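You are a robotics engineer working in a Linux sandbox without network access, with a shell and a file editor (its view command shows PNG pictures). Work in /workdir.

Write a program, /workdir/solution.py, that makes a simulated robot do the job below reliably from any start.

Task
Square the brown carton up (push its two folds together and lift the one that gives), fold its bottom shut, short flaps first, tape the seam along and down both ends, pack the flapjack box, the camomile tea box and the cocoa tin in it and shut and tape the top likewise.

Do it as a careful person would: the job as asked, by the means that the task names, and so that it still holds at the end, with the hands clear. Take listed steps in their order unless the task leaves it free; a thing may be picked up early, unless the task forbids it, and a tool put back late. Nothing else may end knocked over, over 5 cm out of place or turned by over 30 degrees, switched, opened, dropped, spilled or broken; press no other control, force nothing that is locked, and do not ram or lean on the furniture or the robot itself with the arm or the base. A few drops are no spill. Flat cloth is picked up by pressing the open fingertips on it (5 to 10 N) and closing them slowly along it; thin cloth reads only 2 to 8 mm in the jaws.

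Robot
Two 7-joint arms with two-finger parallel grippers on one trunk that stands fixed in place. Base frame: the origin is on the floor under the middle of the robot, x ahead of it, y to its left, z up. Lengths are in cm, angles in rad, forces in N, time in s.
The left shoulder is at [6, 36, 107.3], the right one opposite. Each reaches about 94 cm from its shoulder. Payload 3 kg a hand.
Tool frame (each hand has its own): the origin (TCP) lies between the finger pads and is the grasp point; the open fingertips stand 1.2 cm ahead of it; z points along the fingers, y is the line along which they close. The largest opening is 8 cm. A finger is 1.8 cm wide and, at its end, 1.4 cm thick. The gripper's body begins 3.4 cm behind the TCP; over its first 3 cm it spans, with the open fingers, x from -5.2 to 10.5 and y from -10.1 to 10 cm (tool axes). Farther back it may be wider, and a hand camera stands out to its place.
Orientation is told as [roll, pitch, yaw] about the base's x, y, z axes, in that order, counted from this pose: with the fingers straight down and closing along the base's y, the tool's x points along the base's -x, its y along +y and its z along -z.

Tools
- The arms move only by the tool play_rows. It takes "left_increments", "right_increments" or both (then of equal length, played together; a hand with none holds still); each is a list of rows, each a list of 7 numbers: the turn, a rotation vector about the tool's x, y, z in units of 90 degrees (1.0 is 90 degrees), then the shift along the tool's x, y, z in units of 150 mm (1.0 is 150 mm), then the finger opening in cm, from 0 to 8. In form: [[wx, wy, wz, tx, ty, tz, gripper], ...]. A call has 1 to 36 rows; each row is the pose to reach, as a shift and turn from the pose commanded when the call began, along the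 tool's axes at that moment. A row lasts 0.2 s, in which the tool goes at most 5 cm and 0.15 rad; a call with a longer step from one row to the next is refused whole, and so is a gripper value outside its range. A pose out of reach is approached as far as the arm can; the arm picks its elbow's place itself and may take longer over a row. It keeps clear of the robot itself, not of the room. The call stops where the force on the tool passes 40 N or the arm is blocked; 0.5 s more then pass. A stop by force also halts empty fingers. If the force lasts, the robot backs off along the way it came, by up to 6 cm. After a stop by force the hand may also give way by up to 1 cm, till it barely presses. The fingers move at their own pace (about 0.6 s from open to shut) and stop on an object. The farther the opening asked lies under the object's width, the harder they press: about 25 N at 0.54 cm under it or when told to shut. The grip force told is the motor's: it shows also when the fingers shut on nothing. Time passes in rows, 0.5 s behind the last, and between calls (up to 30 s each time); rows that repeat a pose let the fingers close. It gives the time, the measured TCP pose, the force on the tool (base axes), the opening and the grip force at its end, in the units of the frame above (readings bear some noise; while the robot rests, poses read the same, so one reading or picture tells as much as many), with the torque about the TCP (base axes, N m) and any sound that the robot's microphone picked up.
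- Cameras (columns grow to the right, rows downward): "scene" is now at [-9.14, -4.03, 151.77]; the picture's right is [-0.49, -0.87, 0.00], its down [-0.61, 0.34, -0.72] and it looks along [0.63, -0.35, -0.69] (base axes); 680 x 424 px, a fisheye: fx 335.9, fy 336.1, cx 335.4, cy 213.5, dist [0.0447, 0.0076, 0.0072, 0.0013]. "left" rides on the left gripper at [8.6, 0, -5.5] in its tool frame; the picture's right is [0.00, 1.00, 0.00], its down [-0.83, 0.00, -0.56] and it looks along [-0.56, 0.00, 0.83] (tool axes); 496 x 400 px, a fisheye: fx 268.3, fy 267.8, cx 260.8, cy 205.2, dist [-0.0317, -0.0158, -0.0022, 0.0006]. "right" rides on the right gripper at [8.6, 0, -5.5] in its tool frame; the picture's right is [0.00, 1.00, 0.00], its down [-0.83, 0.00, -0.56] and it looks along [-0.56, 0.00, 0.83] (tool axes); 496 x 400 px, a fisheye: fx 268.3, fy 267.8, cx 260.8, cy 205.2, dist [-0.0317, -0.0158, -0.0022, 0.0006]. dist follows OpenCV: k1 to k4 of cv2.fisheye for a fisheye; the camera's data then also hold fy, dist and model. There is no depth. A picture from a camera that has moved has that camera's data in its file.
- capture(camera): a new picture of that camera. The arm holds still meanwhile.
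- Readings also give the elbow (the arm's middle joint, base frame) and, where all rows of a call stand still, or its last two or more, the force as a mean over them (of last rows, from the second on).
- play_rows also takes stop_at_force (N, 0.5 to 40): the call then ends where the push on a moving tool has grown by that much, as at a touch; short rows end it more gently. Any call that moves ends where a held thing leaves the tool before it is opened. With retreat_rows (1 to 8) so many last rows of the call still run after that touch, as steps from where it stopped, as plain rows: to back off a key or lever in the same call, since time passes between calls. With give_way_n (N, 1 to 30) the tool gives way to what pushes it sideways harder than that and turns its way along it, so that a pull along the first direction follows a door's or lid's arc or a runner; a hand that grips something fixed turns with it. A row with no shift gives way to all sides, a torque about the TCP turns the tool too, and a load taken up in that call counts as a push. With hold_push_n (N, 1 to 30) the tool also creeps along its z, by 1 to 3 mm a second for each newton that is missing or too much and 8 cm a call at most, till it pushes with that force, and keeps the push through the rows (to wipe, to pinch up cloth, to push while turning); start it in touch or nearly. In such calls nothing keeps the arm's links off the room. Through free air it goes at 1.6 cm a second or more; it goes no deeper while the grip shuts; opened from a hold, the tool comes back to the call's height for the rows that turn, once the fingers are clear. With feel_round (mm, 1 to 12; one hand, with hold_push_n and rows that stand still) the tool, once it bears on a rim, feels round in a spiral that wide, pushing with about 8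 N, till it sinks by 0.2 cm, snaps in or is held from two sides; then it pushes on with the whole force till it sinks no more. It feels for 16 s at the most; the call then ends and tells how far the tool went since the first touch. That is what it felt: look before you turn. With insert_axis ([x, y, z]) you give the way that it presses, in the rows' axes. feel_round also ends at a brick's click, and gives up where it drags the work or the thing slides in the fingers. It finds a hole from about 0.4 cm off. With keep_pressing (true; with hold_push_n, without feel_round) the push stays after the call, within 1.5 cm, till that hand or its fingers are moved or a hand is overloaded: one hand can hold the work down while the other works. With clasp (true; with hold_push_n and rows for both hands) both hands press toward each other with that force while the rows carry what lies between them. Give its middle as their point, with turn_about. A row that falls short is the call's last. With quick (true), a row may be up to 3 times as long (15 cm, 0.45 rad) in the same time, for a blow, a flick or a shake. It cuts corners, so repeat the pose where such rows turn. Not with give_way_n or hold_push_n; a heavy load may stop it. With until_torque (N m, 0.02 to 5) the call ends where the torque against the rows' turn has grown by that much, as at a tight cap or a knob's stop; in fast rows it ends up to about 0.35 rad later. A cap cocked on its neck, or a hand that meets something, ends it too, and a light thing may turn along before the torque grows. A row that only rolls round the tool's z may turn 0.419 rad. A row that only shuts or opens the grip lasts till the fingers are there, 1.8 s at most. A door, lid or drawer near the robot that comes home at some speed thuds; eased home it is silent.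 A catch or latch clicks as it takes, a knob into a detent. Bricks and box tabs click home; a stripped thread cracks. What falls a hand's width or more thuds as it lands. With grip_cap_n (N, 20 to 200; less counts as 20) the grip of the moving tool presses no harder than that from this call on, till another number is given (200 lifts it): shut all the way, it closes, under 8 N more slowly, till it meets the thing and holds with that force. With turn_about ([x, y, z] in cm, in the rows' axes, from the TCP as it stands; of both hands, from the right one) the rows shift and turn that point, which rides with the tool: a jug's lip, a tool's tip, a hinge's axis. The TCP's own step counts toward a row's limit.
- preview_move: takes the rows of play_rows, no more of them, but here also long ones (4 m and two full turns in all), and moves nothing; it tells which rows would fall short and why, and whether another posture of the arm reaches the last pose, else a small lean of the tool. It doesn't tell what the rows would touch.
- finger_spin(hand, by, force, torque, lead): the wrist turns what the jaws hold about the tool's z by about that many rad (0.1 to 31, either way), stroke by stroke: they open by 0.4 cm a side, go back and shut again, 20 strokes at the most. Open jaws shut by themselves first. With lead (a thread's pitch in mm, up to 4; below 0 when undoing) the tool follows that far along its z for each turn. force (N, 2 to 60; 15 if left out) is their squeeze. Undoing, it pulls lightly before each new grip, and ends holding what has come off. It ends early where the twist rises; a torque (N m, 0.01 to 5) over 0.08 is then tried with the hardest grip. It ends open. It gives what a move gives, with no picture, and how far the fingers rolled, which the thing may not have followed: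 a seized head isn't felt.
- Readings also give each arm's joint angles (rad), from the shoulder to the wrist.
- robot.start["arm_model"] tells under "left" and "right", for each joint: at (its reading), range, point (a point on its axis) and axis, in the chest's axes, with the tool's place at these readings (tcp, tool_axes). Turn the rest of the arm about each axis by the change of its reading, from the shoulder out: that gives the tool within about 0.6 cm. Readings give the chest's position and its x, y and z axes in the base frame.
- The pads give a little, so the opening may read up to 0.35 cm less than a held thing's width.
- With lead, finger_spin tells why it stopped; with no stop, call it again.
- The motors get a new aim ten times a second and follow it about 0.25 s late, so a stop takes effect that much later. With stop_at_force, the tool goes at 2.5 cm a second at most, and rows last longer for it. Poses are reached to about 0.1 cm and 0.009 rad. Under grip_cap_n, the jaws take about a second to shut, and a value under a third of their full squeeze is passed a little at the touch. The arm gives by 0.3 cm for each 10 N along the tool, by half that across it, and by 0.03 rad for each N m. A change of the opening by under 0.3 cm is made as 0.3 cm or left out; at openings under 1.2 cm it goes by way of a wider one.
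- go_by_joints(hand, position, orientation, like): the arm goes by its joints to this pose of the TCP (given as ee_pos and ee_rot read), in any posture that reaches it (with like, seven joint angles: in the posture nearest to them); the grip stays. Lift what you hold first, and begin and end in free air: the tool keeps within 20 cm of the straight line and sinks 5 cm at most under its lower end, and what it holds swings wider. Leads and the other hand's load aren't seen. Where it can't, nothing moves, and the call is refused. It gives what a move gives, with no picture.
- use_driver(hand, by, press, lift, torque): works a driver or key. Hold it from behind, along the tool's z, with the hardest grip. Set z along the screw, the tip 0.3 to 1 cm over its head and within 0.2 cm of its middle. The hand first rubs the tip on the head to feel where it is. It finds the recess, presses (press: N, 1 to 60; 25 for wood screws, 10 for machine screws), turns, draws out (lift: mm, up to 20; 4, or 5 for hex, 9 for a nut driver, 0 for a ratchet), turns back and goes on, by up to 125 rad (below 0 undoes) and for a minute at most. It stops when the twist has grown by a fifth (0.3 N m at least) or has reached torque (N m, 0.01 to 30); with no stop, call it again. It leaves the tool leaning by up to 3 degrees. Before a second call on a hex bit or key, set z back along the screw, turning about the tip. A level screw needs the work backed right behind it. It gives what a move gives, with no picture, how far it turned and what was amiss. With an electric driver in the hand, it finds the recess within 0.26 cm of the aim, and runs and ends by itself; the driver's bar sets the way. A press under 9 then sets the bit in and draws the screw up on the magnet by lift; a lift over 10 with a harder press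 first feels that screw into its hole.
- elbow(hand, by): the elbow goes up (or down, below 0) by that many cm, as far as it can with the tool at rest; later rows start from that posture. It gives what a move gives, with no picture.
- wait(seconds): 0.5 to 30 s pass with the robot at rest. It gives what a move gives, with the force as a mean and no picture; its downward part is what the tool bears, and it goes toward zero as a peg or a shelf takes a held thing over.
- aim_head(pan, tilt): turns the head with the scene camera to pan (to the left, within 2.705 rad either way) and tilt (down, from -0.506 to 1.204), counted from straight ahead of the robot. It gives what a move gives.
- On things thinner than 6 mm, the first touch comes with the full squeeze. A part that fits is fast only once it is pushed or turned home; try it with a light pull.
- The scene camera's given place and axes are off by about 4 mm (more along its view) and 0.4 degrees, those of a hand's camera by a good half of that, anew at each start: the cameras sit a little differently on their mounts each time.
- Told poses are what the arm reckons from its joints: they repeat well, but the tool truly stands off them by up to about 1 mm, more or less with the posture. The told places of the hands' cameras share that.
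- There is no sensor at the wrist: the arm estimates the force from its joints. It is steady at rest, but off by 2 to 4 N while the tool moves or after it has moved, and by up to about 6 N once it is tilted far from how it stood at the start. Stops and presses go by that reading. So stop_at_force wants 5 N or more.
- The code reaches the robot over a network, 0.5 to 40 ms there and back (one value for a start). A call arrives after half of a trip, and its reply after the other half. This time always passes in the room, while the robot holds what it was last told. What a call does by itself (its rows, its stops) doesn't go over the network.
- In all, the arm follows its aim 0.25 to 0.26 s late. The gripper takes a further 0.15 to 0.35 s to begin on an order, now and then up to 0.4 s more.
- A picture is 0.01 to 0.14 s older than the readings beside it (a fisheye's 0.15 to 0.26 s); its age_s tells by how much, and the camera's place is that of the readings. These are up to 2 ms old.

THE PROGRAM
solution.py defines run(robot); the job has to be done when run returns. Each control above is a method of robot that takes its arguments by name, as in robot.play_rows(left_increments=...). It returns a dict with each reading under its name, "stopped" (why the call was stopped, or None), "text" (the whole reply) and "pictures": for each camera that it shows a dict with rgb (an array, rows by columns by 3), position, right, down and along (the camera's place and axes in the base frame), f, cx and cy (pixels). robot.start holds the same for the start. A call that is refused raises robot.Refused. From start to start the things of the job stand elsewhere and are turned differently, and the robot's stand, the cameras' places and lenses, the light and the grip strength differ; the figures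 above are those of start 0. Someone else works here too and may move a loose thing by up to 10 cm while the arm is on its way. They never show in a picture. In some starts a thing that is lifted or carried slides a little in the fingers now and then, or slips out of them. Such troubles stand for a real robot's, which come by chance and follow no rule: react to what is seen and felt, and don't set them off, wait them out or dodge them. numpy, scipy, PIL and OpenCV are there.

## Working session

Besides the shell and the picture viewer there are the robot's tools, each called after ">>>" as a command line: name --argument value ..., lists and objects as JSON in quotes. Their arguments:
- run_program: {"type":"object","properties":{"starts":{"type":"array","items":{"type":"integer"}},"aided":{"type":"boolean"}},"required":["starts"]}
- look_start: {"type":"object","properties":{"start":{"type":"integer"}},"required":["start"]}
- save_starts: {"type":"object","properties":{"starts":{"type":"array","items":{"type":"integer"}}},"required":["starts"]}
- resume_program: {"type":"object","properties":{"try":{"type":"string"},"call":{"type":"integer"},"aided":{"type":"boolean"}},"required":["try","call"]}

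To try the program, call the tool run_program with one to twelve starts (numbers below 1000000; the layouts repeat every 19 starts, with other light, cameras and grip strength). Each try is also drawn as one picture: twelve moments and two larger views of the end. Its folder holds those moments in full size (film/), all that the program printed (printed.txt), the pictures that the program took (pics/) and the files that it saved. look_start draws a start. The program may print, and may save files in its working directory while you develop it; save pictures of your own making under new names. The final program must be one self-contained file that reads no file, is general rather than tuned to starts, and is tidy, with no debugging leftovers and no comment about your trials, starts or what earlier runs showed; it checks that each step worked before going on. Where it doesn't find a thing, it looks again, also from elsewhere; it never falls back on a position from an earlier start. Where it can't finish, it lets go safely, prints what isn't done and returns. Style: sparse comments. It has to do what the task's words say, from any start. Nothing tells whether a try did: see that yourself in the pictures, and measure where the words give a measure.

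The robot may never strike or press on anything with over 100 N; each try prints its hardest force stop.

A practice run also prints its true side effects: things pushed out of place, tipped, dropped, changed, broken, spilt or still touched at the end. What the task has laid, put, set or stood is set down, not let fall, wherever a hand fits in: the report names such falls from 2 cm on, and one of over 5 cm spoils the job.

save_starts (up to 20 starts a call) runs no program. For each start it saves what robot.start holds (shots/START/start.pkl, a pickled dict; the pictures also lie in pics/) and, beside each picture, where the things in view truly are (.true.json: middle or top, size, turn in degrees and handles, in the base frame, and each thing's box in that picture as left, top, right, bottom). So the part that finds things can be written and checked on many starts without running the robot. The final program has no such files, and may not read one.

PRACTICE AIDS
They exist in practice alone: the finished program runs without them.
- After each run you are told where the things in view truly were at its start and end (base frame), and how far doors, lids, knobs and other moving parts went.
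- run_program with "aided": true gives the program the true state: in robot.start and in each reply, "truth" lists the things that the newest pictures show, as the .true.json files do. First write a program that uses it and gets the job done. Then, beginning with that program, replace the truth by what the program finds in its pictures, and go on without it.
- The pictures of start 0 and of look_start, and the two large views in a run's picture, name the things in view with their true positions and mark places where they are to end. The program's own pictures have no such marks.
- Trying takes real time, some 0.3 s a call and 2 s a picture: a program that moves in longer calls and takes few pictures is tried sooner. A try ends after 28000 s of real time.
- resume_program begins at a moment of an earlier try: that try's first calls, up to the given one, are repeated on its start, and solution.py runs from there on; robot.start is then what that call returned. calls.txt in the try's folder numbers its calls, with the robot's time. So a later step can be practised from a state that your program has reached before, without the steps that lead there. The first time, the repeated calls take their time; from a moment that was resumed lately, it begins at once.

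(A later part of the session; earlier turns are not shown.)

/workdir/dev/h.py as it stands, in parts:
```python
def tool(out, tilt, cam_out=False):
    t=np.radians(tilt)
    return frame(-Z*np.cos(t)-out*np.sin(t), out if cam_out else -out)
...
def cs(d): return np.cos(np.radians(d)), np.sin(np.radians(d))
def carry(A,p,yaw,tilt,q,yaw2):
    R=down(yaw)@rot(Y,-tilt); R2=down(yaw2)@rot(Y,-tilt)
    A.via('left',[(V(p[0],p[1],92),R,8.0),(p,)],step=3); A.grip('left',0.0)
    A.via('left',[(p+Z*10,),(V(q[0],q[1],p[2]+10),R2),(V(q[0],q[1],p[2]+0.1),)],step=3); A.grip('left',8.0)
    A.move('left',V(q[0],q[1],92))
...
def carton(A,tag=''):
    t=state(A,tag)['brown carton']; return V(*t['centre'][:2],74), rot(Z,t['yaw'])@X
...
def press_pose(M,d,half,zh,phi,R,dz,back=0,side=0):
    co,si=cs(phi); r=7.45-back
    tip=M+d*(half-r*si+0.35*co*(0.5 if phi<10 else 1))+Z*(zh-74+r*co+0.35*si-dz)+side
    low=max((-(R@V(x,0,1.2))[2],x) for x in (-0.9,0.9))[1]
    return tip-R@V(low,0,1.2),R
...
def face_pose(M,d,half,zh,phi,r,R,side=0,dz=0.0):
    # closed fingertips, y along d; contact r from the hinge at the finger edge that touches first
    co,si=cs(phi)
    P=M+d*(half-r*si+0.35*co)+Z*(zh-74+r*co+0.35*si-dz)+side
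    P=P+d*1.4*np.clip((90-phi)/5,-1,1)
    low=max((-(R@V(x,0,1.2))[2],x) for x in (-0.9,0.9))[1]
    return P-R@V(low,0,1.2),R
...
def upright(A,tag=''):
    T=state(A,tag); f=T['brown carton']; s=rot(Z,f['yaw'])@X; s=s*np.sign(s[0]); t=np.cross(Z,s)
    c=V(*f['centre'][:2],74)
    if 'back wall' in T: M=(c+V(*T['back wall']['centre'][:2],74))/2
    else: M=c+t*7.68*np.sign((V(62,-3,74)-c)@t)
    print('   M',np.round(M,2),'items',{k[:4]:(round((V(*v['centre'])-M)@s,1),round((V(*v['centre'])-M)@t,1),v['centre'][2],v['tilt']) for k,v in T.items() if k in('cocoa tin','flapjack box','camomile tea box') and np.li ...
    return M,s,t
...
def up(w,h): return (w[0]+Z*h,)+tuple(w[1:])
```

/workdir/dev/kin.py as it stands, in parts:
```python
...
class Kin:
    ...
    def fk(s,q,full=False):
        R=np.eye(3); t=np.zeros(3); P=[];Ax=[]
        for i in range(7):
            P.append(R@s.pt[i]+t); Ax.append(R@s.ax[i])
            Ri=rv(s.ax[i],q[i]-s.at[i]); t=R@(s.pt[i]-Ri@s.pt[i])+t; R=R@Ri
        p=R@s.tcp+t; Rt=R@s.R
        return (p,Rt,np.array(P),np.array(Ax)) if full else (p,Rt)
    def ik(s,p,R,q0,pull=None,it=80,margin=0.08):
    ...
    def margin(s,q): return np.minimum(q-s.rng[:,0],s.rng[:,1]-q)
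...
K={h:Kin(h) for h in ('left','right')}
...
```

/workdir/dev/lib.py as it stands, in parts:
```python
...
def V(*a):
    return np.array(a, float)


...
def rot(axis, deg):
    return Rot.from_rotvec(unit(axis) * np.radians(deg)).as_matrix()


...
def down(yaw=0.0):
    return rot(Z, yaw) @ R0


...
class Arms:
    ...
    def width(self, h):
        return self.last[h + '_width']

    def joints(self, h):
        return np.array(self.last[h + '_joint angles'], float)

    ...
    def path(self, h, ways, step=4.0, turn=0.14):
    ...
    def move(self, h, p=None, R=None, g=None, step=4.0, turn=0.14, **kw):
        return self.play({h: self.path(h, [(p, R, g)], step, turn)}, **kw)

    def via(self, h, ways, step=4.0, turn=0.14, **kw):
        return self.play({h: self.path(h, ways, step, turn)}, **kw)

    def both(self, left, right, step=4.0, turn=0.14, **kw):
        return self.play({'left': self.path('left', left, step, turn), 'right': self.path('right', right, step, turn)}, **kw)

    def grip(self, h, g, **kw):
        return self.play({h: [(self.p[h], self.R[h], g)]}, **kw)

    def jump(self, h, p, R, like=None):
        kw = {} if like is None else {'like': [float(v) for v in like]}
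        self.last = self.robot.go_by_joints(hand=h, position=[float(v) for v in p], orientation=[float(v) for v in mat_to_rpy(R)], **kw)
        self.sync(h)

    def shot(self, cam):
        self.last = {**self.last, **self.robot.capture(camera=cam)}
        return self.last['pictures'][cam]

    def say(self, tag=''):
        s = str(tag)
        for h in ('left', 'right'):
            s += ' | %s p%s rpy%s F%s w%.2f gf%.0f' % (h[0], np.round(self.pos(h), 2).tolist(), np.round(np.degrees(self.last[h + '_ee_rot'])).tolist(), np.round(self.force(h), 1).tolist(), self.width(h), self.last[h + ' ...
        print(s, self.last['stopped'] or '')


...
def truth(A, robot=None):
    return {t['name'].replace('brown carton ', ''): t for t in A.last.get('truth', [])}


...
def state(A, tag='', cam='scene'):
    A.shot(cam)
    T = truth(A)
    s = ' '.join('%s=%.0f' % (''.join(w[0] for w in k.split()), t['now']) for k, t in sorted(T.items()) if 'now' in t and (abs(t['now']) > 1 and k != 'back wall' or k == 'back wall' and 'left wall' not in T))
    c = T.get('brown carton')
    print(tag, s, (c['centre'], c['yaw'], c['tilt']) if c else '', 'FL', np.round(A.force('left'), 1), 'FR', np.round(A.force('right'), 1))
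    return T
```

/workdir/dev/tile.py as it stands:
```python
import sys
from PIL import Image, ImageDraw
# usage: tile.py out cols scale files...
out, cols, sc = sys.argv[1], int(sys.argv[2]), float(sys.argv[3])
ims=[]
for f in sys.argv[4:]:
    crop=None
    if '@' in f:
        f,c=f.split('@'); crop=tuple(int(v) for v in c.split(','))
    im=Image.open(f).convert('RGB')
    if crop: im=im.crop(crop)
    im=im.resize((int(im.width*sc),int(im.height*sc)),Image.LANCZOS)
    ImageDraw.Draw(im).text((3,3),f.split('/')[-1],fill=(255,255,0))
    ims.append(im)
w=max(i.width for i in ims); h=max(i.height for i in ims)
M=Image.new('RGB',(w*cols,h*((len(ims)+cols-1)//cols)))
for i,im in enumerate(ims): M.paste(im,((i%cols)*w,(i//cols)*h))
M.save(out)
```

View /workdir/runs/044_start1/film.png

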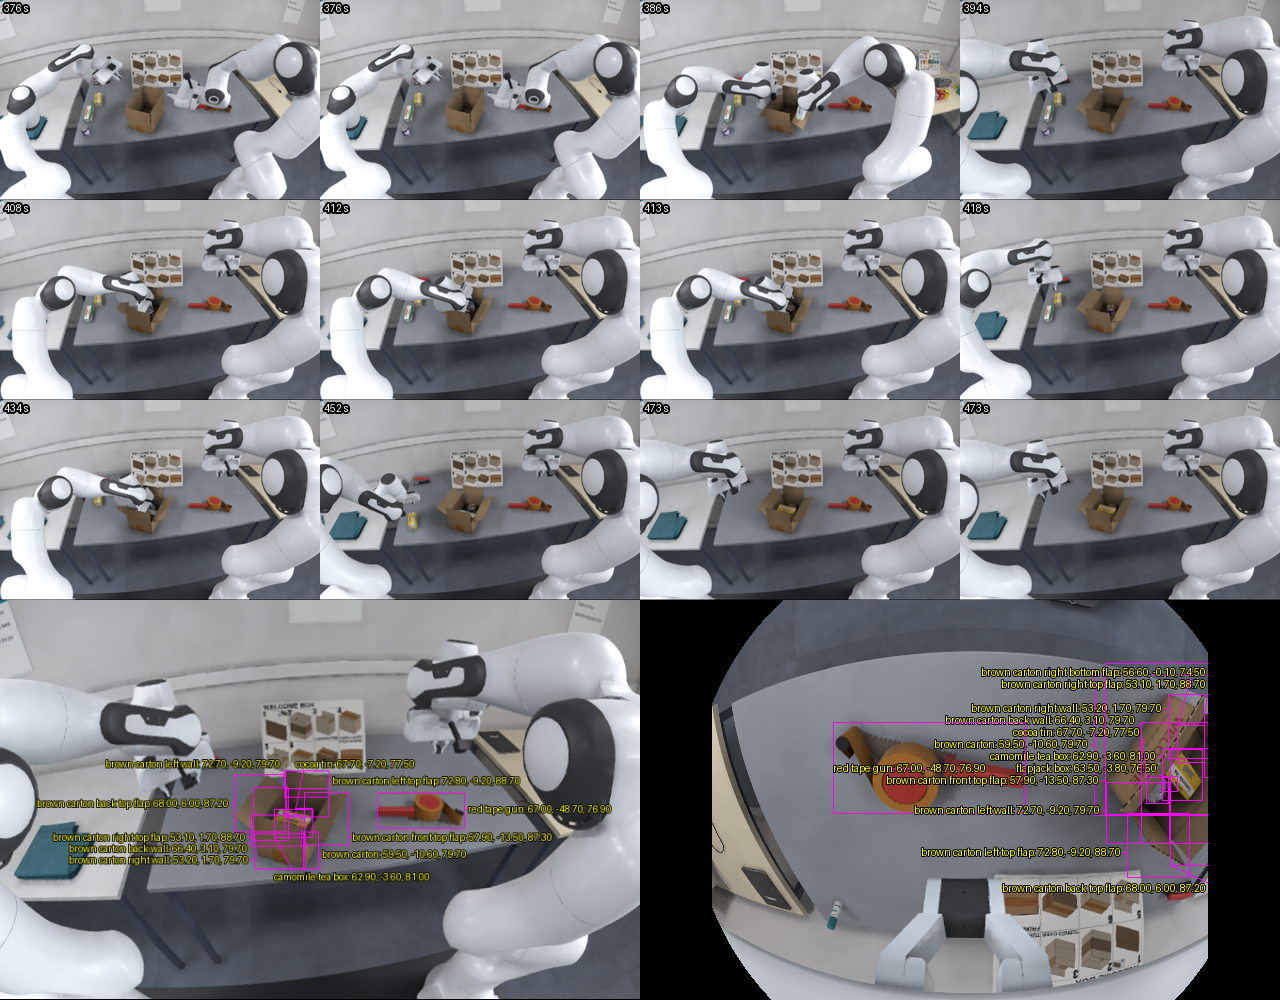

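```bash
cd /workdir && cat > /tmp/k1.py <<'EOF'
import sys; sys.path.insert(0,'/workdir/dev')
from kin import *
M=V(62.65,-3.5,74); s=rot(Z,-29)@X; t=np.cross(Z,s)
k=K['left']
q=V(-0.033,0.901,0.67,1.78,-0.106,0.227,1.405)
p,R,P,Ax=k.fk(q,True); print('obs',np.round(p,1),[np.round([(w-M)@s,(w-M)@t,w[2]],1) for w in P[3:]]); print(k.rng)
for cam in (-1,1):
  for pitch in (20,25):
    for ph,z,ds in ((0,78.2,0),(35,80.7,-3.5)):
        R=rot(t,ph)@down(61 if cam<0 else -119)@rot(Y,pitch); p=V(*(M+t*cam*1.5+s*ds)[:2],z)
        for q3 in (0.0,0.6,1.2):
            q0=V(-0.2,0.7,q3,1.8,0,1.0,1.4*-cam)
            q,e,a=k.ik(p,R,q0); P=k.fk(q,True)[2]
            print(cam,pitch,ph,np.round(q,2),'e%.1f'%e,'m%.2f'%k.margin(q).min(),'wrist',np.round([(P[5]-M)@s,(P[5]-M)@t,P[5][2]],1),'elb',np.round(P[3]))
EOF
python3 /tmp/k1.py
```

```text
obs [65.5 -5.8 83.7] [array([-41.4,  17.5, 121.9]), array([-12.4,   6.4,  97.8]), array([-12.4,   6.4,  97.8]), array([-0.2,  3.4, 92. ])]
[[-2.86234  2.86234]
 [-1.72788  1.72788]
 [-2.86234  2.86234]
 [ 0.10472  3.03687]
 [-2.86234  2.86234]
 [-0.57596  3.12414]
 [-3.64774  2.07694]]
-1 20 0 [ 0.64  0.85 -0.08  1.58  0.59  0.78  1.21] e0.0 m0.86 wrist [-8.2  2.7 98.7] elb [ 30.  19. 122.]
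-1 20 0 [ 0.6   0.84 -0.03  1.58  0.55  0.77  1.24] e0.0 m0.84 wrist [-8.3  2.9 98.6] elb [ 30.  20. 122.]
-1 20 0 [ 0.58  0.84 -0.01  1.58  0.52  0.76  1.25] e0.0 m0.83 wrist [-8.3  3.  98.6] elb [ 30.  20. 122.]
-1 20 35 [ 0.75  1.15 -0.43  0.98  0.7   1.73  1.48] e0.0 m0.58 wrist [  0.6   4.8 101.9] elb [ 32.  17. 113.]
-1 20 35 [ 0.74  1.15 -0.39  0.99  0.67  1.72  1.49] e0.0 m0.58 wrist [  0.6   4.9 101.9] elb [ 32.  17. 113.]
-1 20 35 [ 0.72  1.14 -0.37  0.99  0.66  1.71  1.5 ] e0.0 m0.58 wrist [  0.6   5.  101.9] elb [ 32.  17. 113.]
-1 25 0 [0.52 0.85 0.04 1.57 0.59 0.79 1.18] e0.0 m0.88 wrist [-8.1  4.2 98.4] elb [ 31.  21. 122.]
-1 25 0 [0.48 0.85 0.1  1.58 0.54 0.77 1.2 ] e0.0 m0.87 wrist [-8.2  4.4 98.3] elb [ 32.  22. 122.]
-1 25 0 [0.46 0.85 0.12 1.58 0.51 0.77 1.22] e0.0 m0.86 wrist [-8.3  4.5 98.2] elb [ 32.  22. 122.]
-1 25 35 [ 0.72  1.13 -0.39  1.02  0.74  1.71  1.48] e0.0 m0.59 wrist [  0.3   6.5 101.4] elb [ 32.  17. 114.]
-1 25 35 [ 0.7   1.13 -0.35  1.02  0.71  1.7   1.48] e0.0 m0.59 wrist [  0.3   6.6 101.4] elb [ 32.  18. 114.]
-1 25 35 [ 0.68  1.12 -0.33  1.02  0.69  1.69  1.49] e0.0 m0.59 wrist [  0.2   6.6 101.3] elb [ 32.  18. 114.]
1 20 0 [ 0.6   0.86  0.06  1.53 -0.52  0.87 -1.07] e0.0 m0.86 wrist [-7.7 -1.6 99.1] elb [ 30.  19. 122.]
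1 20 0 [ 0.48  0.88  0.22  1.52 -0.67  0.92 -1.  ] e0.0 m0.85 wrist [-7.4 -1.1 99.3] elb [ 31.  21. 121.]
1 20 0 [ 0.37  0.91  0.36  1.5  -0.79  0.97 -0.95] e0.0 m0.82 wrist [-7.1 -0.7 99.4] elb [ 33.  23. 121.]
1 20 35 [ 0.62  1.18  0.12  0.86 -0.35  1.77 -1.44] e0.0 m0.55 wrist [  0.7  -4.5 102. ] elb [ 32.  16. 112.]
1 20 35 [ 0.57  1.19  0.22  0.85 -0.43  1.78 -1.41] e0.0 m0.54 wrist [  0.8  -4.2 102. ] elb [ 32.  17. 112.]
1 20 35 [ 0.54  1.2   0.29  0.85 -0.49  1.8  -1.39] e0.0 m0.53 wrist [  0.9  -4.1 102. ] elb [ 33.  17. 111.]
1 25 0 [ 0.65  0.88  0.02  1.5  -0.57  0.92 -1.02] e0.0 m0.85 wrist [-7.5 -3.1 98.9] elb [ 29.  18. 121.]
1 25 0 [ 0.52  0.89  0.19  1.49 -0.72  0.98 -0.95] e0.0 m0.83 wrist [-7.2 -2.6 99.1] elb [ 31.  20. 121.]
1 25 0 [ 0.41  0.92  0.34  1.48 -0.85  1.03 -0.9 ] e0.0 m0.81 wrist [-6.9 -2.3 99.3] elb [ 32.  22. 120.]
1 25 35 [ 0.65  1.19  0.09  0.86 -0.4   1.77 -1.44] e0.0 m0.54 wrist [  0.4  -6.2 101.5] elb [ 31.  16. 111.]
1 25 35 [ 0.6   1.2   0.2   0.85 -0.49  1.79 -1.41] e0.0 m0.53 wrist [  0.5  -6.  101.5] elb [ 32.  16. 111.]
1 25 35 [ 0.57  1.21  0.28  0.84 -0.55  1.81 -1.39] e0.0 m0.52 wrist [  0.5  -5.8 101.6] elb [ 32.  17. 111.]
```

```bash
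cd /workdir && cat > dev/e19.py <<'EOF'
def run(robot):
    A = Arms(robot)
    M=V(62.65,-3.5,74); s=rot(Z,-29)@X; t=np.cross(Z,s)
    yaw=np.degrees(np.arctan2(t[1],t[0]))-180
    def fetch(p,R,g):
        A.via('left',[(V(p[0],p[1],100),R,g),(p+Z*4,)]); A.move('left',p,step=1.5); A.grip('left',0.0); A.say('grip')
        A.move('left',V(p[0],p[1],101))
    def enter(q,R):
        A.move('left',V(q[0],q[1],101),R); A.move('left',V(q[0],q[1],91),step=2); A.move('left',q+Z*1,step=1); A.say('in')
    P=rot(Y,22)
    fetch(V(56,37.1,79.2),down(-90)@P,8.0)
    R=down(yaw)@P; q=M+t*1.3+Z*7
    enter(q,R)
    def rolled(ph,lift=0):
        co,si=cs(ph); return M+t*1.3-s*6.0*si+Z*(0.9+5.2*co+2.7*si+lift),rot(t,ph)@R
    for ph in (12,24,35):
        A.move('left',*rolled(ph,0.8),step=0.7,turn=0.08); A.say(ph)
    A.move('left',*rolled(35),step=0.4); A.say('low'); upright(A); print(A.joints('left'))
    A.grip('left',8.0); upright(A,'open')
    A.via('left',[rolled(35,3),rolled(18,3.5),rolled(0,4)],step=1,turn=0.1); A.say('unrolled')
    A.via('left',[(V(*A.p['left'][:2],101),),(V(66,30,101),down(0)@P)]); M,s,t=upright(A,'tin')
    yaw=np.degrees(np.arctan2(t[1],t[0]))-180
    fetch(V(71.1-1.3,37.1,77.8),down(0)@P,8.0)
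    q=M+t*1.3+s*0.2+Z*(0.4+3.8); enter(q,down(yaw)@P); A.move('left',q+Z*0.1,step=0.4); A.say('low'); upright(A); A.shot('left')
    A.grip('left',5.6); A.move('left',V(q[0],q[1],101),step=2); A.move('left',V(75,28,101),down(7))
    carry(A,V(85.2,31.8,77.5)-rot(Z,7)@X*0,7,25,(64,33),7)
    M,s,t=upright(A,'flapjack'); yaw=np.degrees(np.arctan2(t[1],t[0]))-180
    P=rot(Y,10)
    fetch(V(64,33,78.4),down(7)@P,8.0)
    q=M+s*0.2+Z*(0.4+4.2+4.4); enter(q,down(yaw)@P); A.move('left',q+Z*0.1,step=0.4); A.say('low')
    A.grip('left',6.5); A.move('left',V(q[0],q[1],101),step=2); A.shot('left'); A.move('left',V(58,25,104),down(30)); M,s,t=upright(A,'tea')
    def under(d,phi,r=6.3,tilt=45):
        # fingertips' upper edge on the outer face of a long flap
        R=tool(d,tilt,True); co,si=cs(phi)
        return M+d*(7.5-r*si+0.35*co)+Z*(85.3-74+r*co+0.35*si)-R@V(0.9*np.clip((phi+tilt-90)/10,-1,1),0,1.2),R,0.0
    o=lambda d,k:(under(d,-72)[0]+d*k[0]+Z*k[1],)+under(d,-72)[1:]
    A.both([o(t,(5,12)),o(t,(3,0)),o(t,(0,0))],[o(-t,(5,12)),o(-t,(3,0)),o(-t,(0,0))],step=3)
    for ph in (-55,-35,-15,5,20,30,-5,35,-5,42,-5):
        A.both([under(t,ph)],[under(-t,ph)],step=0.8); state(A,ph)
    A.both([(A.p['left']+t*6+Z*10,)],[(A.p['right']-t*6+Z*10,)]); upright(A,'restored')
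EOF
cat dev/lib.py dev/h.py dev/e19.py > solution.py; grep -n "" runs/044_start1/calls.txt | sed -n '308,320p' | cut -c1-150
```

```text
308:308 375.6 s play_rows
309:309 375.6 s capture
310:310 379.2 s go_by_joints
311:311 382.2 s play_rows
312:312 386.3 s play_rows
313:313 386.4 s capture
314:314 388.7 s play_rows
315:315 393.6 s play_rows
316:316 393.7 s capture
317:317 396.2 s play_rows
318:318 397.4 s play_rows
319:319 399.3 s play_rows
320:320 401.0 s play_rows
```

>>> resume_program --try "044_start1" --call 316 --aided true

```text
start 1: the program ran to its end; ended at 507 s after 74 calls; force stops 2, the hardest at 58 N; side effects: none; picture: runs/045_start1/film.png
truly, at the start (base frame, cm): brown carton middle [66.6, -15.1, 74.2], turned -87.0 degrees; flapjack box middle [71.8, 6.3, 76.1], turned 152.0 degrees; brown carton inside top [61.7, -15.3, 81.8], turned -87.0 degrees; camomile tea box middle [86.4, 13.5, 76.4], turned -152.0 degrees; cocoa tin middle [60.6, 16.3, 76.8], turned 78.0 degrees; brown carton back bottom flap middle [58.1, -30.5, 75.1], turned to 0.0 degrees (shut 90.0, open 0.0); brown carton back wall middle [67.5, -30.0, 75.1], turned to 178.0 degrees (shut 90.0, open 0.0); brown carton front bottom flap middle [57.3, -15.6, 74.2], turned to 0.0 degrees (shut 90.0, open 0.0); brown carton back top flap middle [76.8, -29.5, 75.1], turned to 0.0 degrees (shut 90.0, open 0.0); brown carton left bottom flap middle [57.5, -12.0, 74.8], turned to 0.0 degrees (shut 90.0, open 0.0); brown carton left wall middle [66.4, -11.5, 74.8], turned to 2.0 degrees (shut 90.0, open 0.0); brown carton front top flap middle [76.0, -14.5, 74.2], turned to 0.0 degrees (shut 90.0, open 0.0); brown carton left top flap middle [75.4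, -11.0, 74.8], turned to 0.0 degrees (shut 90.0, open 0.0); red tape gun middle [81.9, -57.9, 76.9], turned 28.0 degrees
truly, at the end (base frame, cm): brown carton middle [64.0, -13.6, 79.7], turned 151.0 degrees; flapjack box middle [68.1, 21.3, 76.1], turned 138.0 degrees; brown carton inside top [67.7, -6.9, 74.8], turned 151.0 degrees; camomile tea box middle [64.0, 34.6, 76.4], turned -172.0 degrees; cocoa tin middle [61.3, -2.3, 77.5], turned 56.0 degrees; brown carton back top flap middle [70.7, -0.2, 89.1], turned to 7.0 degrees (shut 90.0, open 0.0); brown carton front top flap middle [64.2, -13.2, 89.1], turned to 7.0 degrees (shut 90.0, open 0.0); brown carton right top flap middle [57.7, -1.3, 88.7], turned to 0.1 degrees (shut 90.0, open 0.0); brown carton back wall middle [70.9, 0.2, 79.7], turned to 92.6 degrees (shut 90.0, open 0.0); brown carton left top flap middle [77.2, -12.1, 88.7], turned to -0.1 degrees (shut 90.0, open 0.0); brown carton right wall middle [57.7, -1.3, 79.7], turned to 87.4 degrees (shut 90.0, open 0.0); brown carton back bottom flap middle [69.0, -3.2, 74.2], turned to 90.0 degrees (shut 90.0, open 0.0); brown carton front bottom flap middle [65.9, -10.2, 74.2], turned to 90.0 degrees (shut 90.0, open 0.0); brown carton right bottom flap middle [61.1, -3.0, 74.5], turned to 89.7 degrees (shut 90.0, open 0.0); brown carton left wall middle [77.2, -12.1, 79.7], turned to 87.4 degrees (shut 90.0, open 0.0); brown carton left bottom flap middle [73.8, -10.4, 74.5], turned to 89.7 degrees (shut 90.0, open 0.0)
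truly, parts that move: brown carton back bottom flap turns from 90 (shut) to 0 (open) degrees: 0 at the start, 0 to 90.1 on the way, 90 at the end; brown carton back wall turns from 90 (shut) to 0 (open) degrees: 178 at the start, 92.6 to 178 on the way, 92.6 at the end; brown carton front bottom flap turns from 90 (shut) to 0 (open) degrees: 0 at the start, 0 to 90.1 on the way, 90 at the end; brown carton back top flap turns from 90 (shut) to 0 (open) degrees: 0 at the start, -117.8 to 41.4 on the way, 7 at the end; brown carton left bottom flap turns from 90 (shut) to 0 (open) degrees: 0 at the start, 0 to 89.8 on the way, 89.7 at the end; brown carton left wall turns from 90 (shut) to 0 (open) degrees: 2 at the start, 2 to 87.4 on the way, 87.4 at the end; brown carton front top flap turns from 90 (shut) to 0 (open) degrees: 0 at the start, -117.1 to 42.8 on the way, 7 at the end; brown carton left top flap turns from 90 (shut) to 0 (open) degrees: 0 at the start, -0.1 to 0 on the way, -0.1 at the end
-10.7, 79.7], 151.0, 90) FL [-1.3  2.   0.2] FR [ 1.   1.9 -2.7]
   M [62.75 -3.8  74.  ] items {'coco': (np.float64(-7.2), np.float64(0.9), 77.5, 0)}
grip | l p[64.54, 33.11, 79.95] rpy[1.0, 9.0, 7.0] F[-1.5, 5.5, 31.6] w3.08 gf22 | r p[54.85, -42.06, 110.14] rpy[0.0, -0.0, -0.0] F[-0.5, 2.7, -2.0] w0.00 gf18 
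in | l p[62.98, -3.99, 83.82] rpy[-0.0, 10.0, -119.0] F[0.6, -1.1, -0.7] w0.00 gf17 | r p[54.92, -42.05, 110.14] rpy[0.0, -0.0, -0.0] F[0.2, 1.4, -1.9] w0.00 gf17 
low | l p[62.93, -4.05, 82.95] rpy[-0.0, 10.0, -119.0] F[1.9, 0.6, 0.5] w0.00 gf17 | r p[54.93, -42.05, 110.14] rpy[0.0, -0.0, -0.0] F[0.2, 1.1, -1.8] w0.00 gf18 
tea bbf=90 btf=-60 fbf=90 ftf=-59 lw=87 rbf=90 rw=87 ([59.3, -10.7, 79.7], 151.0, 90) FL [ 0.1 -0.9  0.6] FR [-0.2  1.3 -0.6]
   M [62.75 -3.8  74.  ] items {'coco': (np.float64(-7.2), np.float64(0.9), 77.5, 0)}
-55 bbf=90 btf=-54 fbf=90 ftf=-54 lbf=90 lw=87 rbf=90 rw=87 ([59.3, -10.7, 79.7], 151.0, 90) FL [-0.5  3.7  0.7] FR [-1.5 -1.7  0.5]
-35 bbf=90 btf=-40 fbf=90 ftf=-39 lbf=90 lw=87 rbf=90 rw=87 ([59.0, -10.6, 80.3], 150.0, 90) FL [-0.6  3.1  0. ] FR [-1.1  0.3 -1.4]
-15 bbf=90 btf=-18 fbf=90 ftf=-29 lbf=90 lw=87 rbf=90 rw=87 ([59.1, -11.6, 82.7], 153.0, 96) FL [-0.3  3.3 -0.6] FR [-1.5 -2.9 -0.3]
5 bbf=90 btf=-17 fbf=90 ftf=23 lbf=90 lw=87 rbf=90 rw=87 ([63.4, -14.9, 79.7], 151.0, 87) FL [1.4 2.4 0.6] FR [-2.4 -3.7  1.1]
20 bbf=90 btf=4 fbf=90 ftf=33 lbf=90 lw=87 rbf=90 rw=87 ([63.4, -15.0, 79.7], 151.0, 90) FL [0.6 4.5 1. ] FR [-0.3 -2.3  1. ]
30 bbf=90 btf=16 fbf=90 ftf=41 lbf=90 lw=87 rbf=90 rw=87 ([63.3, -14.9, 79.7], 151.0, 90) FL [-1.2  3.3  1.3] FR [-2.4 -1.4  0.9]
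-5 bbf=90 btf=-7 fbf=90 ftf=10 lbf=90 lw=87 rbf=90 rw=87 ([63.3, -14.9, 79.7], 151.0, 90) FL [-0.1  1.7  0.2] FR [-2.3  1.   0.8]
35 bbf=90 btf=31 fbf=90 ftf=38 lbf=90 lw=87 rbf=90 rw=87 ([63.8, -13.9, 79.7], 151.0, 90) FL [-0.9  4.5  0.4] FR [-2.2 -2.   0.9]
-5 bbf=90 btf=7 fbf=90 ftf=7 lbf=90 lw=87 rbf=90 rw=87 ([63.8, -13.9, 79.7], 151.0, 90) FL [-1.1  1.6  0.7] FR [-1.3  2.3  0.2]
42 bbf=90 btf=41 fbf=90 ftf=43 lbf=90 lw=87 rbf=90 rw=87 ([64.0, -13.6, 79.7], 151.0, 90) FL [-0.2  3.1  1.5] FR [-2.3 -1.   1.9]
-5 bbf=90 btf=7 fbf=90 ftf=7 lbf=90 lw=87 rbf=90 rw=87 ([64.0, -13.6, 79.7], 151.0, 90) FL [-0.3  1.2  1.6] FR [-1.2  1.3  0.9]
restored bbf=90 btf=7 fbf=90 ftf=7 lbf=90 lw=87 rbf=90 rw=87 ([64.0, -13.6, 79.7], 151.0, 90) FL [-0.4  2.8 -0.4] FR [-1.5 -0.8 -0.5]
   M [67.45 -6.7  74.  ] items {'coco': (np.float64(-7.5), np.float64(0.9), 77.5, 0)}
```

```bash
cd /workdir && cut -c1-140 runs/045_start1/printed.txt | head -22; grep -o "stopped.*" runs/045_start1/printed.txt
```

```text
grip | l p[55.91, 37.15, 79.2] rpy[-0.0, 22.0, -90.0] F[0.6, -1.0, -0.2] w5.32 gf22 | r p[54.95, -42.0, 110.13] rpy[0.0, -0.0, -0.0] F[0.6, 
in | l p[63.07, -2.32, 81.9] rpy[0.0, 22.0, -119.0] F[0.7, 0.3, -0.3] w5.32 gf22 | r p[54.95, -42.0, 110.14] rpy[0.0, -0.0, -0.0] F[-0.4, 0.
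12 | l p[61.97, -1.74, 81.24] rpy[-13.0, 21.0, -124.0] F[0.4, -0.2, -1.9] w5.32 gf22 | r p[54.94, -42.01, 110.14] rpy[0.0, -0.0, -0.0] F[-0.
24 | l p[60.95, -1.15, 81.47] rpy[-26.0, 20.0, -129.0] F[1.7, -1.2, -2.1] w5.32 gf22 | r p[54.96, -42.0, 110.13] rpy[0.0, -0.0, -0.0] F[-0.5
35 | l p[60.14, -0.67, 81.42] rpy[-37.0, 18.0, -132.0] F[1.4, -1.1, -3.4] w5.32 gf22 | r p[54.97, -42.01, 110.13] rpy[0.0, -0.0, -0.0] F[-1.
low | l p[60.06, -0.65, 80.62] rpy[-37.0, 18.0, -132.0] F[1.8, -1.6, -2.1] w5.32 gf22 | r p[54.95, -42.0, 110.13] rpy[0.0, -0.0, -0.0] F[-1.
 bbf=90 btf=-60 fbf=90 ftf=-59 lbf=90 lw=87 rbf=90 rw=87 ([59.2, -10.4, 79.7], 151.0, 90) FL [ 1.8 -1.6 -2.1] FR [-1.4  1.8 -2.5]
   M [62.65 -3.5  74.  ] items {'coco': (np.float64(-5.0), np.float64(1.1), 78.7, 35)}
[ 0.403  1.288  0.653  0.813 -0.827  1.897 -1.304]
open bbf=90 btf=-60 fbf=90 ftf=-59 lbf=90 lw=87 rbf=90 rw=87 ([59.2, -10.4, 79.7], 151.0, 90) FL [ 1.7 -1.6 -1.2] FR [-1.4  1.7 -2.4]
   M [62.65 -3.5  74.  ] items {'coco': (np.float64(-7.2), np.float64(0.9), 77.5, 0)}
unrolled | l p[63.11, -2.29, 84.04] rpy[-0.0, 22.0, -119.0] F[-0.5, 0.2, -0.1] w8.02 gf0 | r p[54.96, -42.0, 110.13] rpy[0.0, -0.0, -0.0] F[
tin bbf=90 btf=-60 ftf=-59 lw=87 rbf=90 rw=87 ([59.2, -10.4, 79.7], 151.0, 90) FL [ 1.1 -1.2 -0.5] FR [-2.   1.4 -1.1]
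   M [62.65 -3.5  74.  ] items {'coco': (np.float64(-7.2), np.float64(0.9), 77.5, 0)}
grip | l p[69.68, 37.09, 77.78] rpy[0.0, 22.0, -0.0] F[1.0, -0.9, 0.7] w4.60 gf22 | r p[54.94, -42.06, 110.14] rpy[0.0, -0.0, -0.0] F[-2.4, 
in | l p[63.92, -2.95, 82.93] rpy[0.0, 19.0, -55.0] F[1.2, -0.2, 5.7] w0.00 gf18 | r p[54.9, -42.09, 110.17] rpy[0.0, -0.0, -0.0] F[0.4, 3.5
low | l p[64.22, -3.12, 82.82] rpy[1.0, 17.0, -55.0] F[-0.1, -0.8, 5.1] w0.00 gf17 | r p[54.92, -42.06, 110.16] rpy[0.0, -0.0, -0.0] F[0.0, 
 bbf=90 btf=-67 fbf=90 ftf=-63 lbf=90 lw=87 rbf=90 rw=87 ([59.3, -10.7, 79.7], 151.0, 90) FL [-0.1 -0.8  5.1] FR [ 0.   2.3 -0.5]
   M [62.75 -3.8  74.  ] items {'coco': (np.float64(-7.2), np.float64(0.9), 77.5, 0)}
flapjack bbf=90 btf=-60 bw=93 fbf=90 ftf=-59 lbf=90 rbf=90 rw=87 ([59.3, -10.7, 79.7], 151.0, 90) FL [-1.3  2.   0.2] FR [ 1.   1.9 -2.7]
   M [62.75 -3.8  74.  ] items {'coco': (np.float64(-7.2), np.float64(0.9), 77.5, 0)}
grip | l p[64.54, 33.11, 79.95] rpy[1.0, 9.0, 7.0] F[-1.5, 5.5, 31.6] w3.08 gf22 | r p[54.85, -42.06, 110.14] rpy[0.0, -0.0, -0.0] F[-0.5, 2
stopped in row 12 (left hand): the force on the tool passed its limit at 58 N (the readings are from after the stop); the commanded pose is now the measured one
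stopped in row 7 (left hand): the force on the tool passed its limit at 46 N (the readings are from after the stop); the commanded pose is now the measured one
```

```bash
cd /workdir
cat > dev/e20.py <<'EOF'
def run(robot):
    A = Arms(robot)
    M,s,t=upright(A)
    yaw=np.degrees(np.arctan2(t[1],t[0]))-180
    def pack(name,pitch,off,z):
        for k in range(3):
            A.move('left',V(60,30,103),down(0),8.0); A.shot('left'); T=truth(A); A.shot('scene'); T={**T,**truth(A)}; it=T[name]
            y=(it['yaw']+135)%180-135; R=down(y)@rot(Y,pitch); h=it['size'][2]
            if it['centre'][0]>78:
                carry(A,V(*it['centre'][:2],77.5),(y+90)%180-90,25,(66,30),-60); continue
            p=V(*it['centre'][:2],74+h-0.4)+down(y)@X*off
            A.via('left',[(V(p[0],p[1],95),R,8.0),(p+Z*4,)]); A.move('left',p,step=1.5); A.grip('left',0.0); w=A.width('left')
            q=M+t*off+s*0.2+Z*(z+h-0.4-74)
            A.move('left',V(p[0],p[1],101)); A.move('left',V(q[0],q[1],101),down(yaw)@rot(Y,pitch))
            if A.width('left')<1: print('lost'); continue
            A.move('left',V(q[0],q[1],91),step=2); A.move('left',q+Z*1,step=1); A.say('in'); A.move('left',q+Z*0.1,step=0.4); A.say('low')
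            A.grip('left',w+1.2); A.move('left',V(q[0],q[1],101),step=2); A.shot('left'); return
    pack('flapjack box',22,1.3,74.4); upright(A)
    pack('camomile tea box',10,0,78.6)
    A.move('left',V(58,25,104),down(-60)); M,s,t=upright(A,'packed'); zh=84.95
    R=down(yaw)@rot(Y,10)
    for d in (s,-s):
        A.via('left',[(press_pose(M,d,11,zh,0,R,-5)[0],R,0.0),press_pose(M,d,11,zh,0,R,-0.5)])
        A.via('left',[press_pose(M,d,11,zh,phi,R,dz,back) for phi,dz,back in [(0,0.4,0),(8,0.5,0),(16,0.5,0),(25,0.4,0),(40,0.3,0),(60,0.2,0.3)]],step=0.5); state(A,60)
        f=lambda phi,r,dz=0: face_pose(M,d,11,zh,phi,r,R,0,dz)
        for phi,r,dz in [(80,6.8,0.1),(100,5.5,0.2),(118,5,0.2)]:
            A.move('left',*f(phi,r,dz),step=0.7); state(A,phi)
        A.via('left',[f(100,5.5),f(80,6.5),f(60,6.5),(f(60,6.5)[0]+Z*8,)],step=1.5); state(A,'free')
    A.move('left',V(58,25,104),down(-60)); upright(A,'shorts')
EOF
cat dev/lib.py dev/h.py dev/e20.py > solution.py; sed -n '325,336p' runs/045_start1/calls.txt | cut -c1-150
```

```text
325 412.1 s play_rows
326 413.3 s play_rows
327 414.2 s play_rows
328 414.2 s capture
329 415.4 s play_rows
330 415.4 s capture
331 418.0 s play_rows
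332 422.5 s play_rows
333 422.6 s capture
334 424.7 s play_rows
335 425.8 s play_rows
336 427.7 s play_rows
```

>>> resume_program --try "045_start1" --call 333 --aided true

```text
start 1: the program ran to its end; ended at 514 s after 64 calls; force stops 0; side effects: none; picture: runs/046_start1/film.png
truly, at the start (base frame, cm): brown carton middle [66.6, -15.1, 74.2], turned -87.0 degrees; flapjack box middle [71.8, 6.3, 76.1], turned 152.0 degrees; brown carton inside top [61.7, -15.3, 81.8], turned -87.0 degrees; camomile tea box middle [86.4, 13.5, 76.4], turned -152.0 degrees; cocoa tin middle [60.6, 16.3, 76.8], turned 78.0 degrees; brown carton back bottom flap middle [58.1, -30.5, 75.1], turned to 0.0 degrees (shut 90.0, open 0.0); brown carton back wall middle [67.5, -30.0, 75.1], turned to 178.0 degrees (shut 90.0, open 0.0); brown carton front bottom flap middle [57.3, -15.6, 74.2], turned to 0.0 degrees (shut 90.0, open 0.0); brown carton back top flap middle [76.8, -29.5, 75.1], turned to 0.0 degrees (shut 90.0, open 0.0); brown carton left bottom flap middle [57.5, -12.0, 74.8], turned to 0.0 degrees (shut 90.0, open 0.0); brown carton left wall middle [66.4, -11.5, 74.8], turned to 2.0 degrees (shut 90.0, open 0.0); brown carton front top flap middle [76.0, -14.5, 74.2], turned to 0.0 degrees (shut 90.0, open 0.0); brown carton left top flap middle [75.4, -11.0, 74.8], turned to 0.0 degrees (shut 90.0, open 0.0); red tape gun middle [81.9, -57.9, 76.9], turned 28.0 degrees
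truly, at the end (base frame, cm): brown carton middle [63.1, -12.9, 79.7], turned 150.0 degrees; flapjack box middle [67.0, -6.2, 76.4], turned 60.0 degrees; brown carton inside top [66.9, -6.2, 74.8], turned 150.0 degrees; camomile tea box middle [66.7, -6.2, 80.9], turned 60.0 degrees; cocoa tin middle [60.3, -1.3, 77.5], turned 54.0 degrees; brown carton back top flap middle [71.9, 3.6, 87.2], turned to -59.5 degrees (shut 90.0, open 0.0); brown carton right top flap middle [60.4, -2.2, 85.1], turned to 87.4 degrees (shut 90.0, open 0.0); brown carton right wall middle [57.0, -0.4, 79.7], turned to 87.4 degrees (shut 90.0, open 0.0); brown carton front top flap middle [61.4, -15.7, 87.3], turned to -59.0 degrees (shut 90.0, open 0.0); brown carton back wall middle [70.3, 0.7, 79.7], turned to 92.6 degrees (shut 90.0, open 0.0); red tape gun middle [67.0, -48.7, 76.9], turned -100.0 degrees; brown carton right bottom flap middle [60.4, -2.2, 74.5], turned to 89.7 degrees (shut 90.0, open 0.0); brown carton back bottom flap middle [68.3, -2.6, 74.2], turned to 90.0 degrees (shut 90.0, open 0.0); brown carton left top flap middle [73.8, -10.4, 87.4], turned to 48.8 degrees (shut 90.0, open 0.0)
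truly, parts that move: brown carton back bottom flap turns from 90 (shut) to 0 (open) degrees: 0 at the start, 0 to 90.1 on the way, 90 at the end; brown carton back wall turns from 90 (shut) to 0 (open) degrees: 178 at the start, 92.6 to 178 on the way, 92.6 at the end; brown carton front bottom flap turns from 90 (shut) to 0 (open) degrees: 0 at the start, 0 to 90.1 on the way, 90 at the end; brown carton back top flap turns from 90 (shut) to 0 (open) degrees: 0 at the start, -59.7 to 0 on the way, -59.5 at the end; brown carton left bottom flap turns from 90 (shut) to 0 (open) degrees: 0 at the start, 0 to 89.8 on the way, 89.7 at the end; brown carton left wall turns from 90 (shut) to 0 (open) degrees: 2 at the start, 2 to 87.4 on the way, 87.4 at the end; brown carton front top flap turns from 90 (shut) to 0 (open) degrees: 0 at the start, -59.3 to 0 on the way, -59 at the end; brown carton left top flap turns from 90 (shut) to 0 (open) degrees: 0 at the start, 0 to 104.1 on the way, 48.8 at the end
9] rpy[-0.0, 10.0, -119.0] F[-0.8, 0.7, -0.6] w5.05 gf22 | r p[54.94, -42.03, 110.13] rpy[0.0, -0.0, -0.0] F[-0.2, 1.0, -1.2] w0.00 gf17 
low | l p[62.79, -3.5, 82.87] rpy[-0.0, 10.0, -119.0] F[0.5, 0.7, 1.5] w5.05 gf22 | r p[54.94, -42.03, 110.12] rpy[0.0, -0.0, -0.0] F[0.0, 1.0, -1.5] w0.00 gf17 
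packed bbf=90 btf=-60 fbf=90 ftf=-59 lw=87 rbf=90 rw=87 ([59.2, -10.4, 79.7], 151.0, 90) FL [-0.1  0.2  0.4] FR [ 0.   1.7 -0.8]
   M [62.65 -3.5  74.  ] items {'flap': (np.float64(0.3), np.float64(0.0), 76.5, 0), 'camo': (np.float64(0.1), np.float64(-0.1), 81.0, 0), 'coco': (np.float64(-7.8), np.float64(0.9), 77.5, 0)}
SHORT left [72.8 -8.3 94.2] [72.2 -7.3 98.6] 2 ['n: row 10 (row 10: the arm is stretched; short by 1.1 cm and 0.035 rad)']
60 bbf=90 btf=-60 fbf=90 ftf=-59 lbf=90 ltf=59 lw=87 rbf=90 rw=87 ([59.6, -10.6, 79.7], 151.0, 90) FL [-2.   1.4  7. ] FR [-0.8  2.2  0.1]
80 bbf=90 btf=-60 fbf=90 ftf=-59 lbf=90 ltf=78 lw=87 rbf=90 rw=87 ([61.2, -11.4, 79.7], 151.0, 90) FL [-1.2  1.1  3.3] FR [-0.9  1.9  0.1]
100 bbf=90 btf=-60 fbf=90 ftf=-59 lbf=90 ltf=96 lw=87 rbf=90 rw=87 ([60.7, -11.2, 79.7], 150.0, 90) FL [3.1 0.  2.3] FR [-0.7  2.2  0. ]
118 bbf=90 btf=-60 fbf=90 ftf=-59 lbf=90 ltf=104 lw=87 rbf=90 rw=87 ([61.0, -11.5, 79.7], 150.0, 90) FL [-4.6  3.3 11.2] FR [-0.4  2.1  0.5]
free bbf=90 btf=-60 fbf=90 ftf=-59 lbf=90 ltf=49 lw=87 rbf=90 rw=87 ([61.7, -12.0, 79.7], 150.0, 90) FL [0.6 0.7 0.1] FR [-0.2  2.1  0.3]
60 bbf=90 btf=-60 fbf=90 ftf=-59 lbf=90 ltf=49 lw=87 rbf=90 rtf=35 rw=87 ([63.2, -12.9, 79.7], 150.0, 90) FL [-1.4  1.7  7.2] FR [-1.2  1.6  0.7]
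80 bbf=90 btf=-60 fbf=90 ftf=-59 lbf=90 ltf=49 lw=87 rbf=90 rtf=47 rw=87 ([63.2, -12.9, 79.7], 150.0, 90) FL [-0.5 -0.2  9.3] FR [-1.3  1.8  0.6]
100 bbf=90 btf=-60 fbf=90 ftf=-59 lbf=90 ltf=49 lw=87 rbf=90 rtf=87 rw=87 ([63.8, -13.3, 79.7], 150.0, 90) FL [-5.1  4.5 18.6] FR [-1.1  1.4  0.4]
118 bbf=90 btf=-60 fbf=90 ftf=-59 lbf=90 ltf=49 lw=87 rbf=90 rtf=114 rw=87 ([63.7, -13.2, 80.0], 150.0, 90) FL [ 3.9 -1.1 29. ] FR [-1.   1.7  0.6]
free bbf=90 btf=-60 fbf=90 ftf=-59 lbf=90 ltf=49 lw=87 rbf=90 rtf=90 rw=87 ([63.1, -12.9, 79.7], 150.0, 90) FL [-0.2  0.9 -1.1] FR [-0.9  2.   0.7]
shorts bbf=90 btf=-60 bw=93 ftf=-59 ltf=49 rbf=90 rtf=88 rw=87 ([63.1, -12.9, 79.7], 150.0, 90) FL [-0.3  0.2  0.2] FR [-1.4  2.4  0. ]
   M [66.7 -6.1 74. ] items {'flap': (np.float64(0.3), np.float64(0.1), 76.4, 0), 'camo': (np.float64(0.0), np.float64(-0.1), 80.9, 0), 'coco': (np.float64(-7.9), np.float64(1.0), 77.5, 0)}
```

```bash
cd /workdir && ls runs/046_start1/pics | grep png | tr '\n' ' '; python3 dev/tile.py /tmp/a.png 2 1.3 $(ls runs/046_start1/pics/*left.png | tail -1) runs/046_start1/film/$(ls runs/046_start1/film | tail -1)@120,80,560,424
```

```text
393_scene.png 394_scene.png 396_left.png 397_scene.png 408_left.png 409_scene.png 411_left.png 412_scene.png 419_left.png 420_scene.png 431_left.png 433_scene.png 436_scene.png 438_scene.png 440_scene.png 442_scene.png 444_scene.png 447_scene.png 449_scene.png 451_scene.png 453_scene.png 455_scene.png 457_scene.png 
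```

View /tmp/a.png

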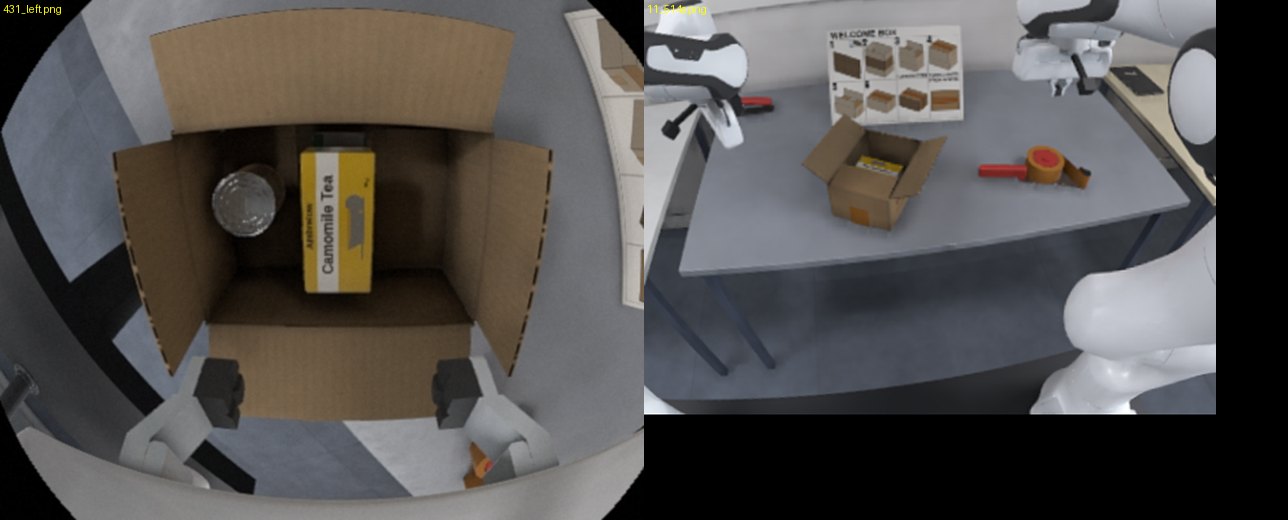

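```bash
cd /workdir && cat > dev/e21.py <<'EOF'
def run(robot):
    A = Arms(robot)
    M,s,t=upright(A); zh=84.95
    yaw=np.degrees(np.arctan2(t[1],t[0]))-180
    A.jump('left',V(*(M+t*3)[:2],98),down(yaw),like=[0.5,0.8,0.1,1.6,-0.3,0.9,-1.0]); A.grip('left',0.0)
    R=down(yaw)
    def on(d,phi,rc,dz=0.0):
        r=rc+1.4*np.clip((90-phi)/5,-1,1)
        return face_pose(M,d,11,zh,phi,r,R,0,dz)
    d=s
    A.via('left',[up(on(d,40,4.5),3),on(d,45,4.5)]); 
    A.via('left',[on(d,p,4.5,0.15) for p in (55,65,75,85,95,105,115,125)],step=0.7); state(A,'125')
    A.via('left',[on(d,p,4.5) for p in (105,95,85,70,55,45)],step=1); M,s,t=upright(A,'rest'); d=s
    A.via('left',[on(d,p,1.2,0.15) for p in (55,65,75,85)],step=0.7); state(A,'85')
    A.move('left',M+d*9.9+Z*(zh-74+0.35+1.2-0.9),step=0.3); state(A,'crease'); robot.wait(seconds=2); state(A,'crease')
    A.move('left',A.p['left']+Z*7); M,s,t=upright(A,'rest'); d=-s
    A.via('left',[up(on(d,80,4.5),5),on(d,80,4.5)]); A.via('left',[on(d,p,4.5,0.15) for p in (85,95,105)],step=0.7); state(A,'105')
    A.move('left',A.p['left']+Z*7); M,s,t=upright(A,'rest')
EOF
cat dev/lib.py dev/h.py dev/e21.py > solution.py; tail -2 runs/046_start1/calls.txt
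```

```text
396 513.9 s play_rows
397 513.9 s capture
```

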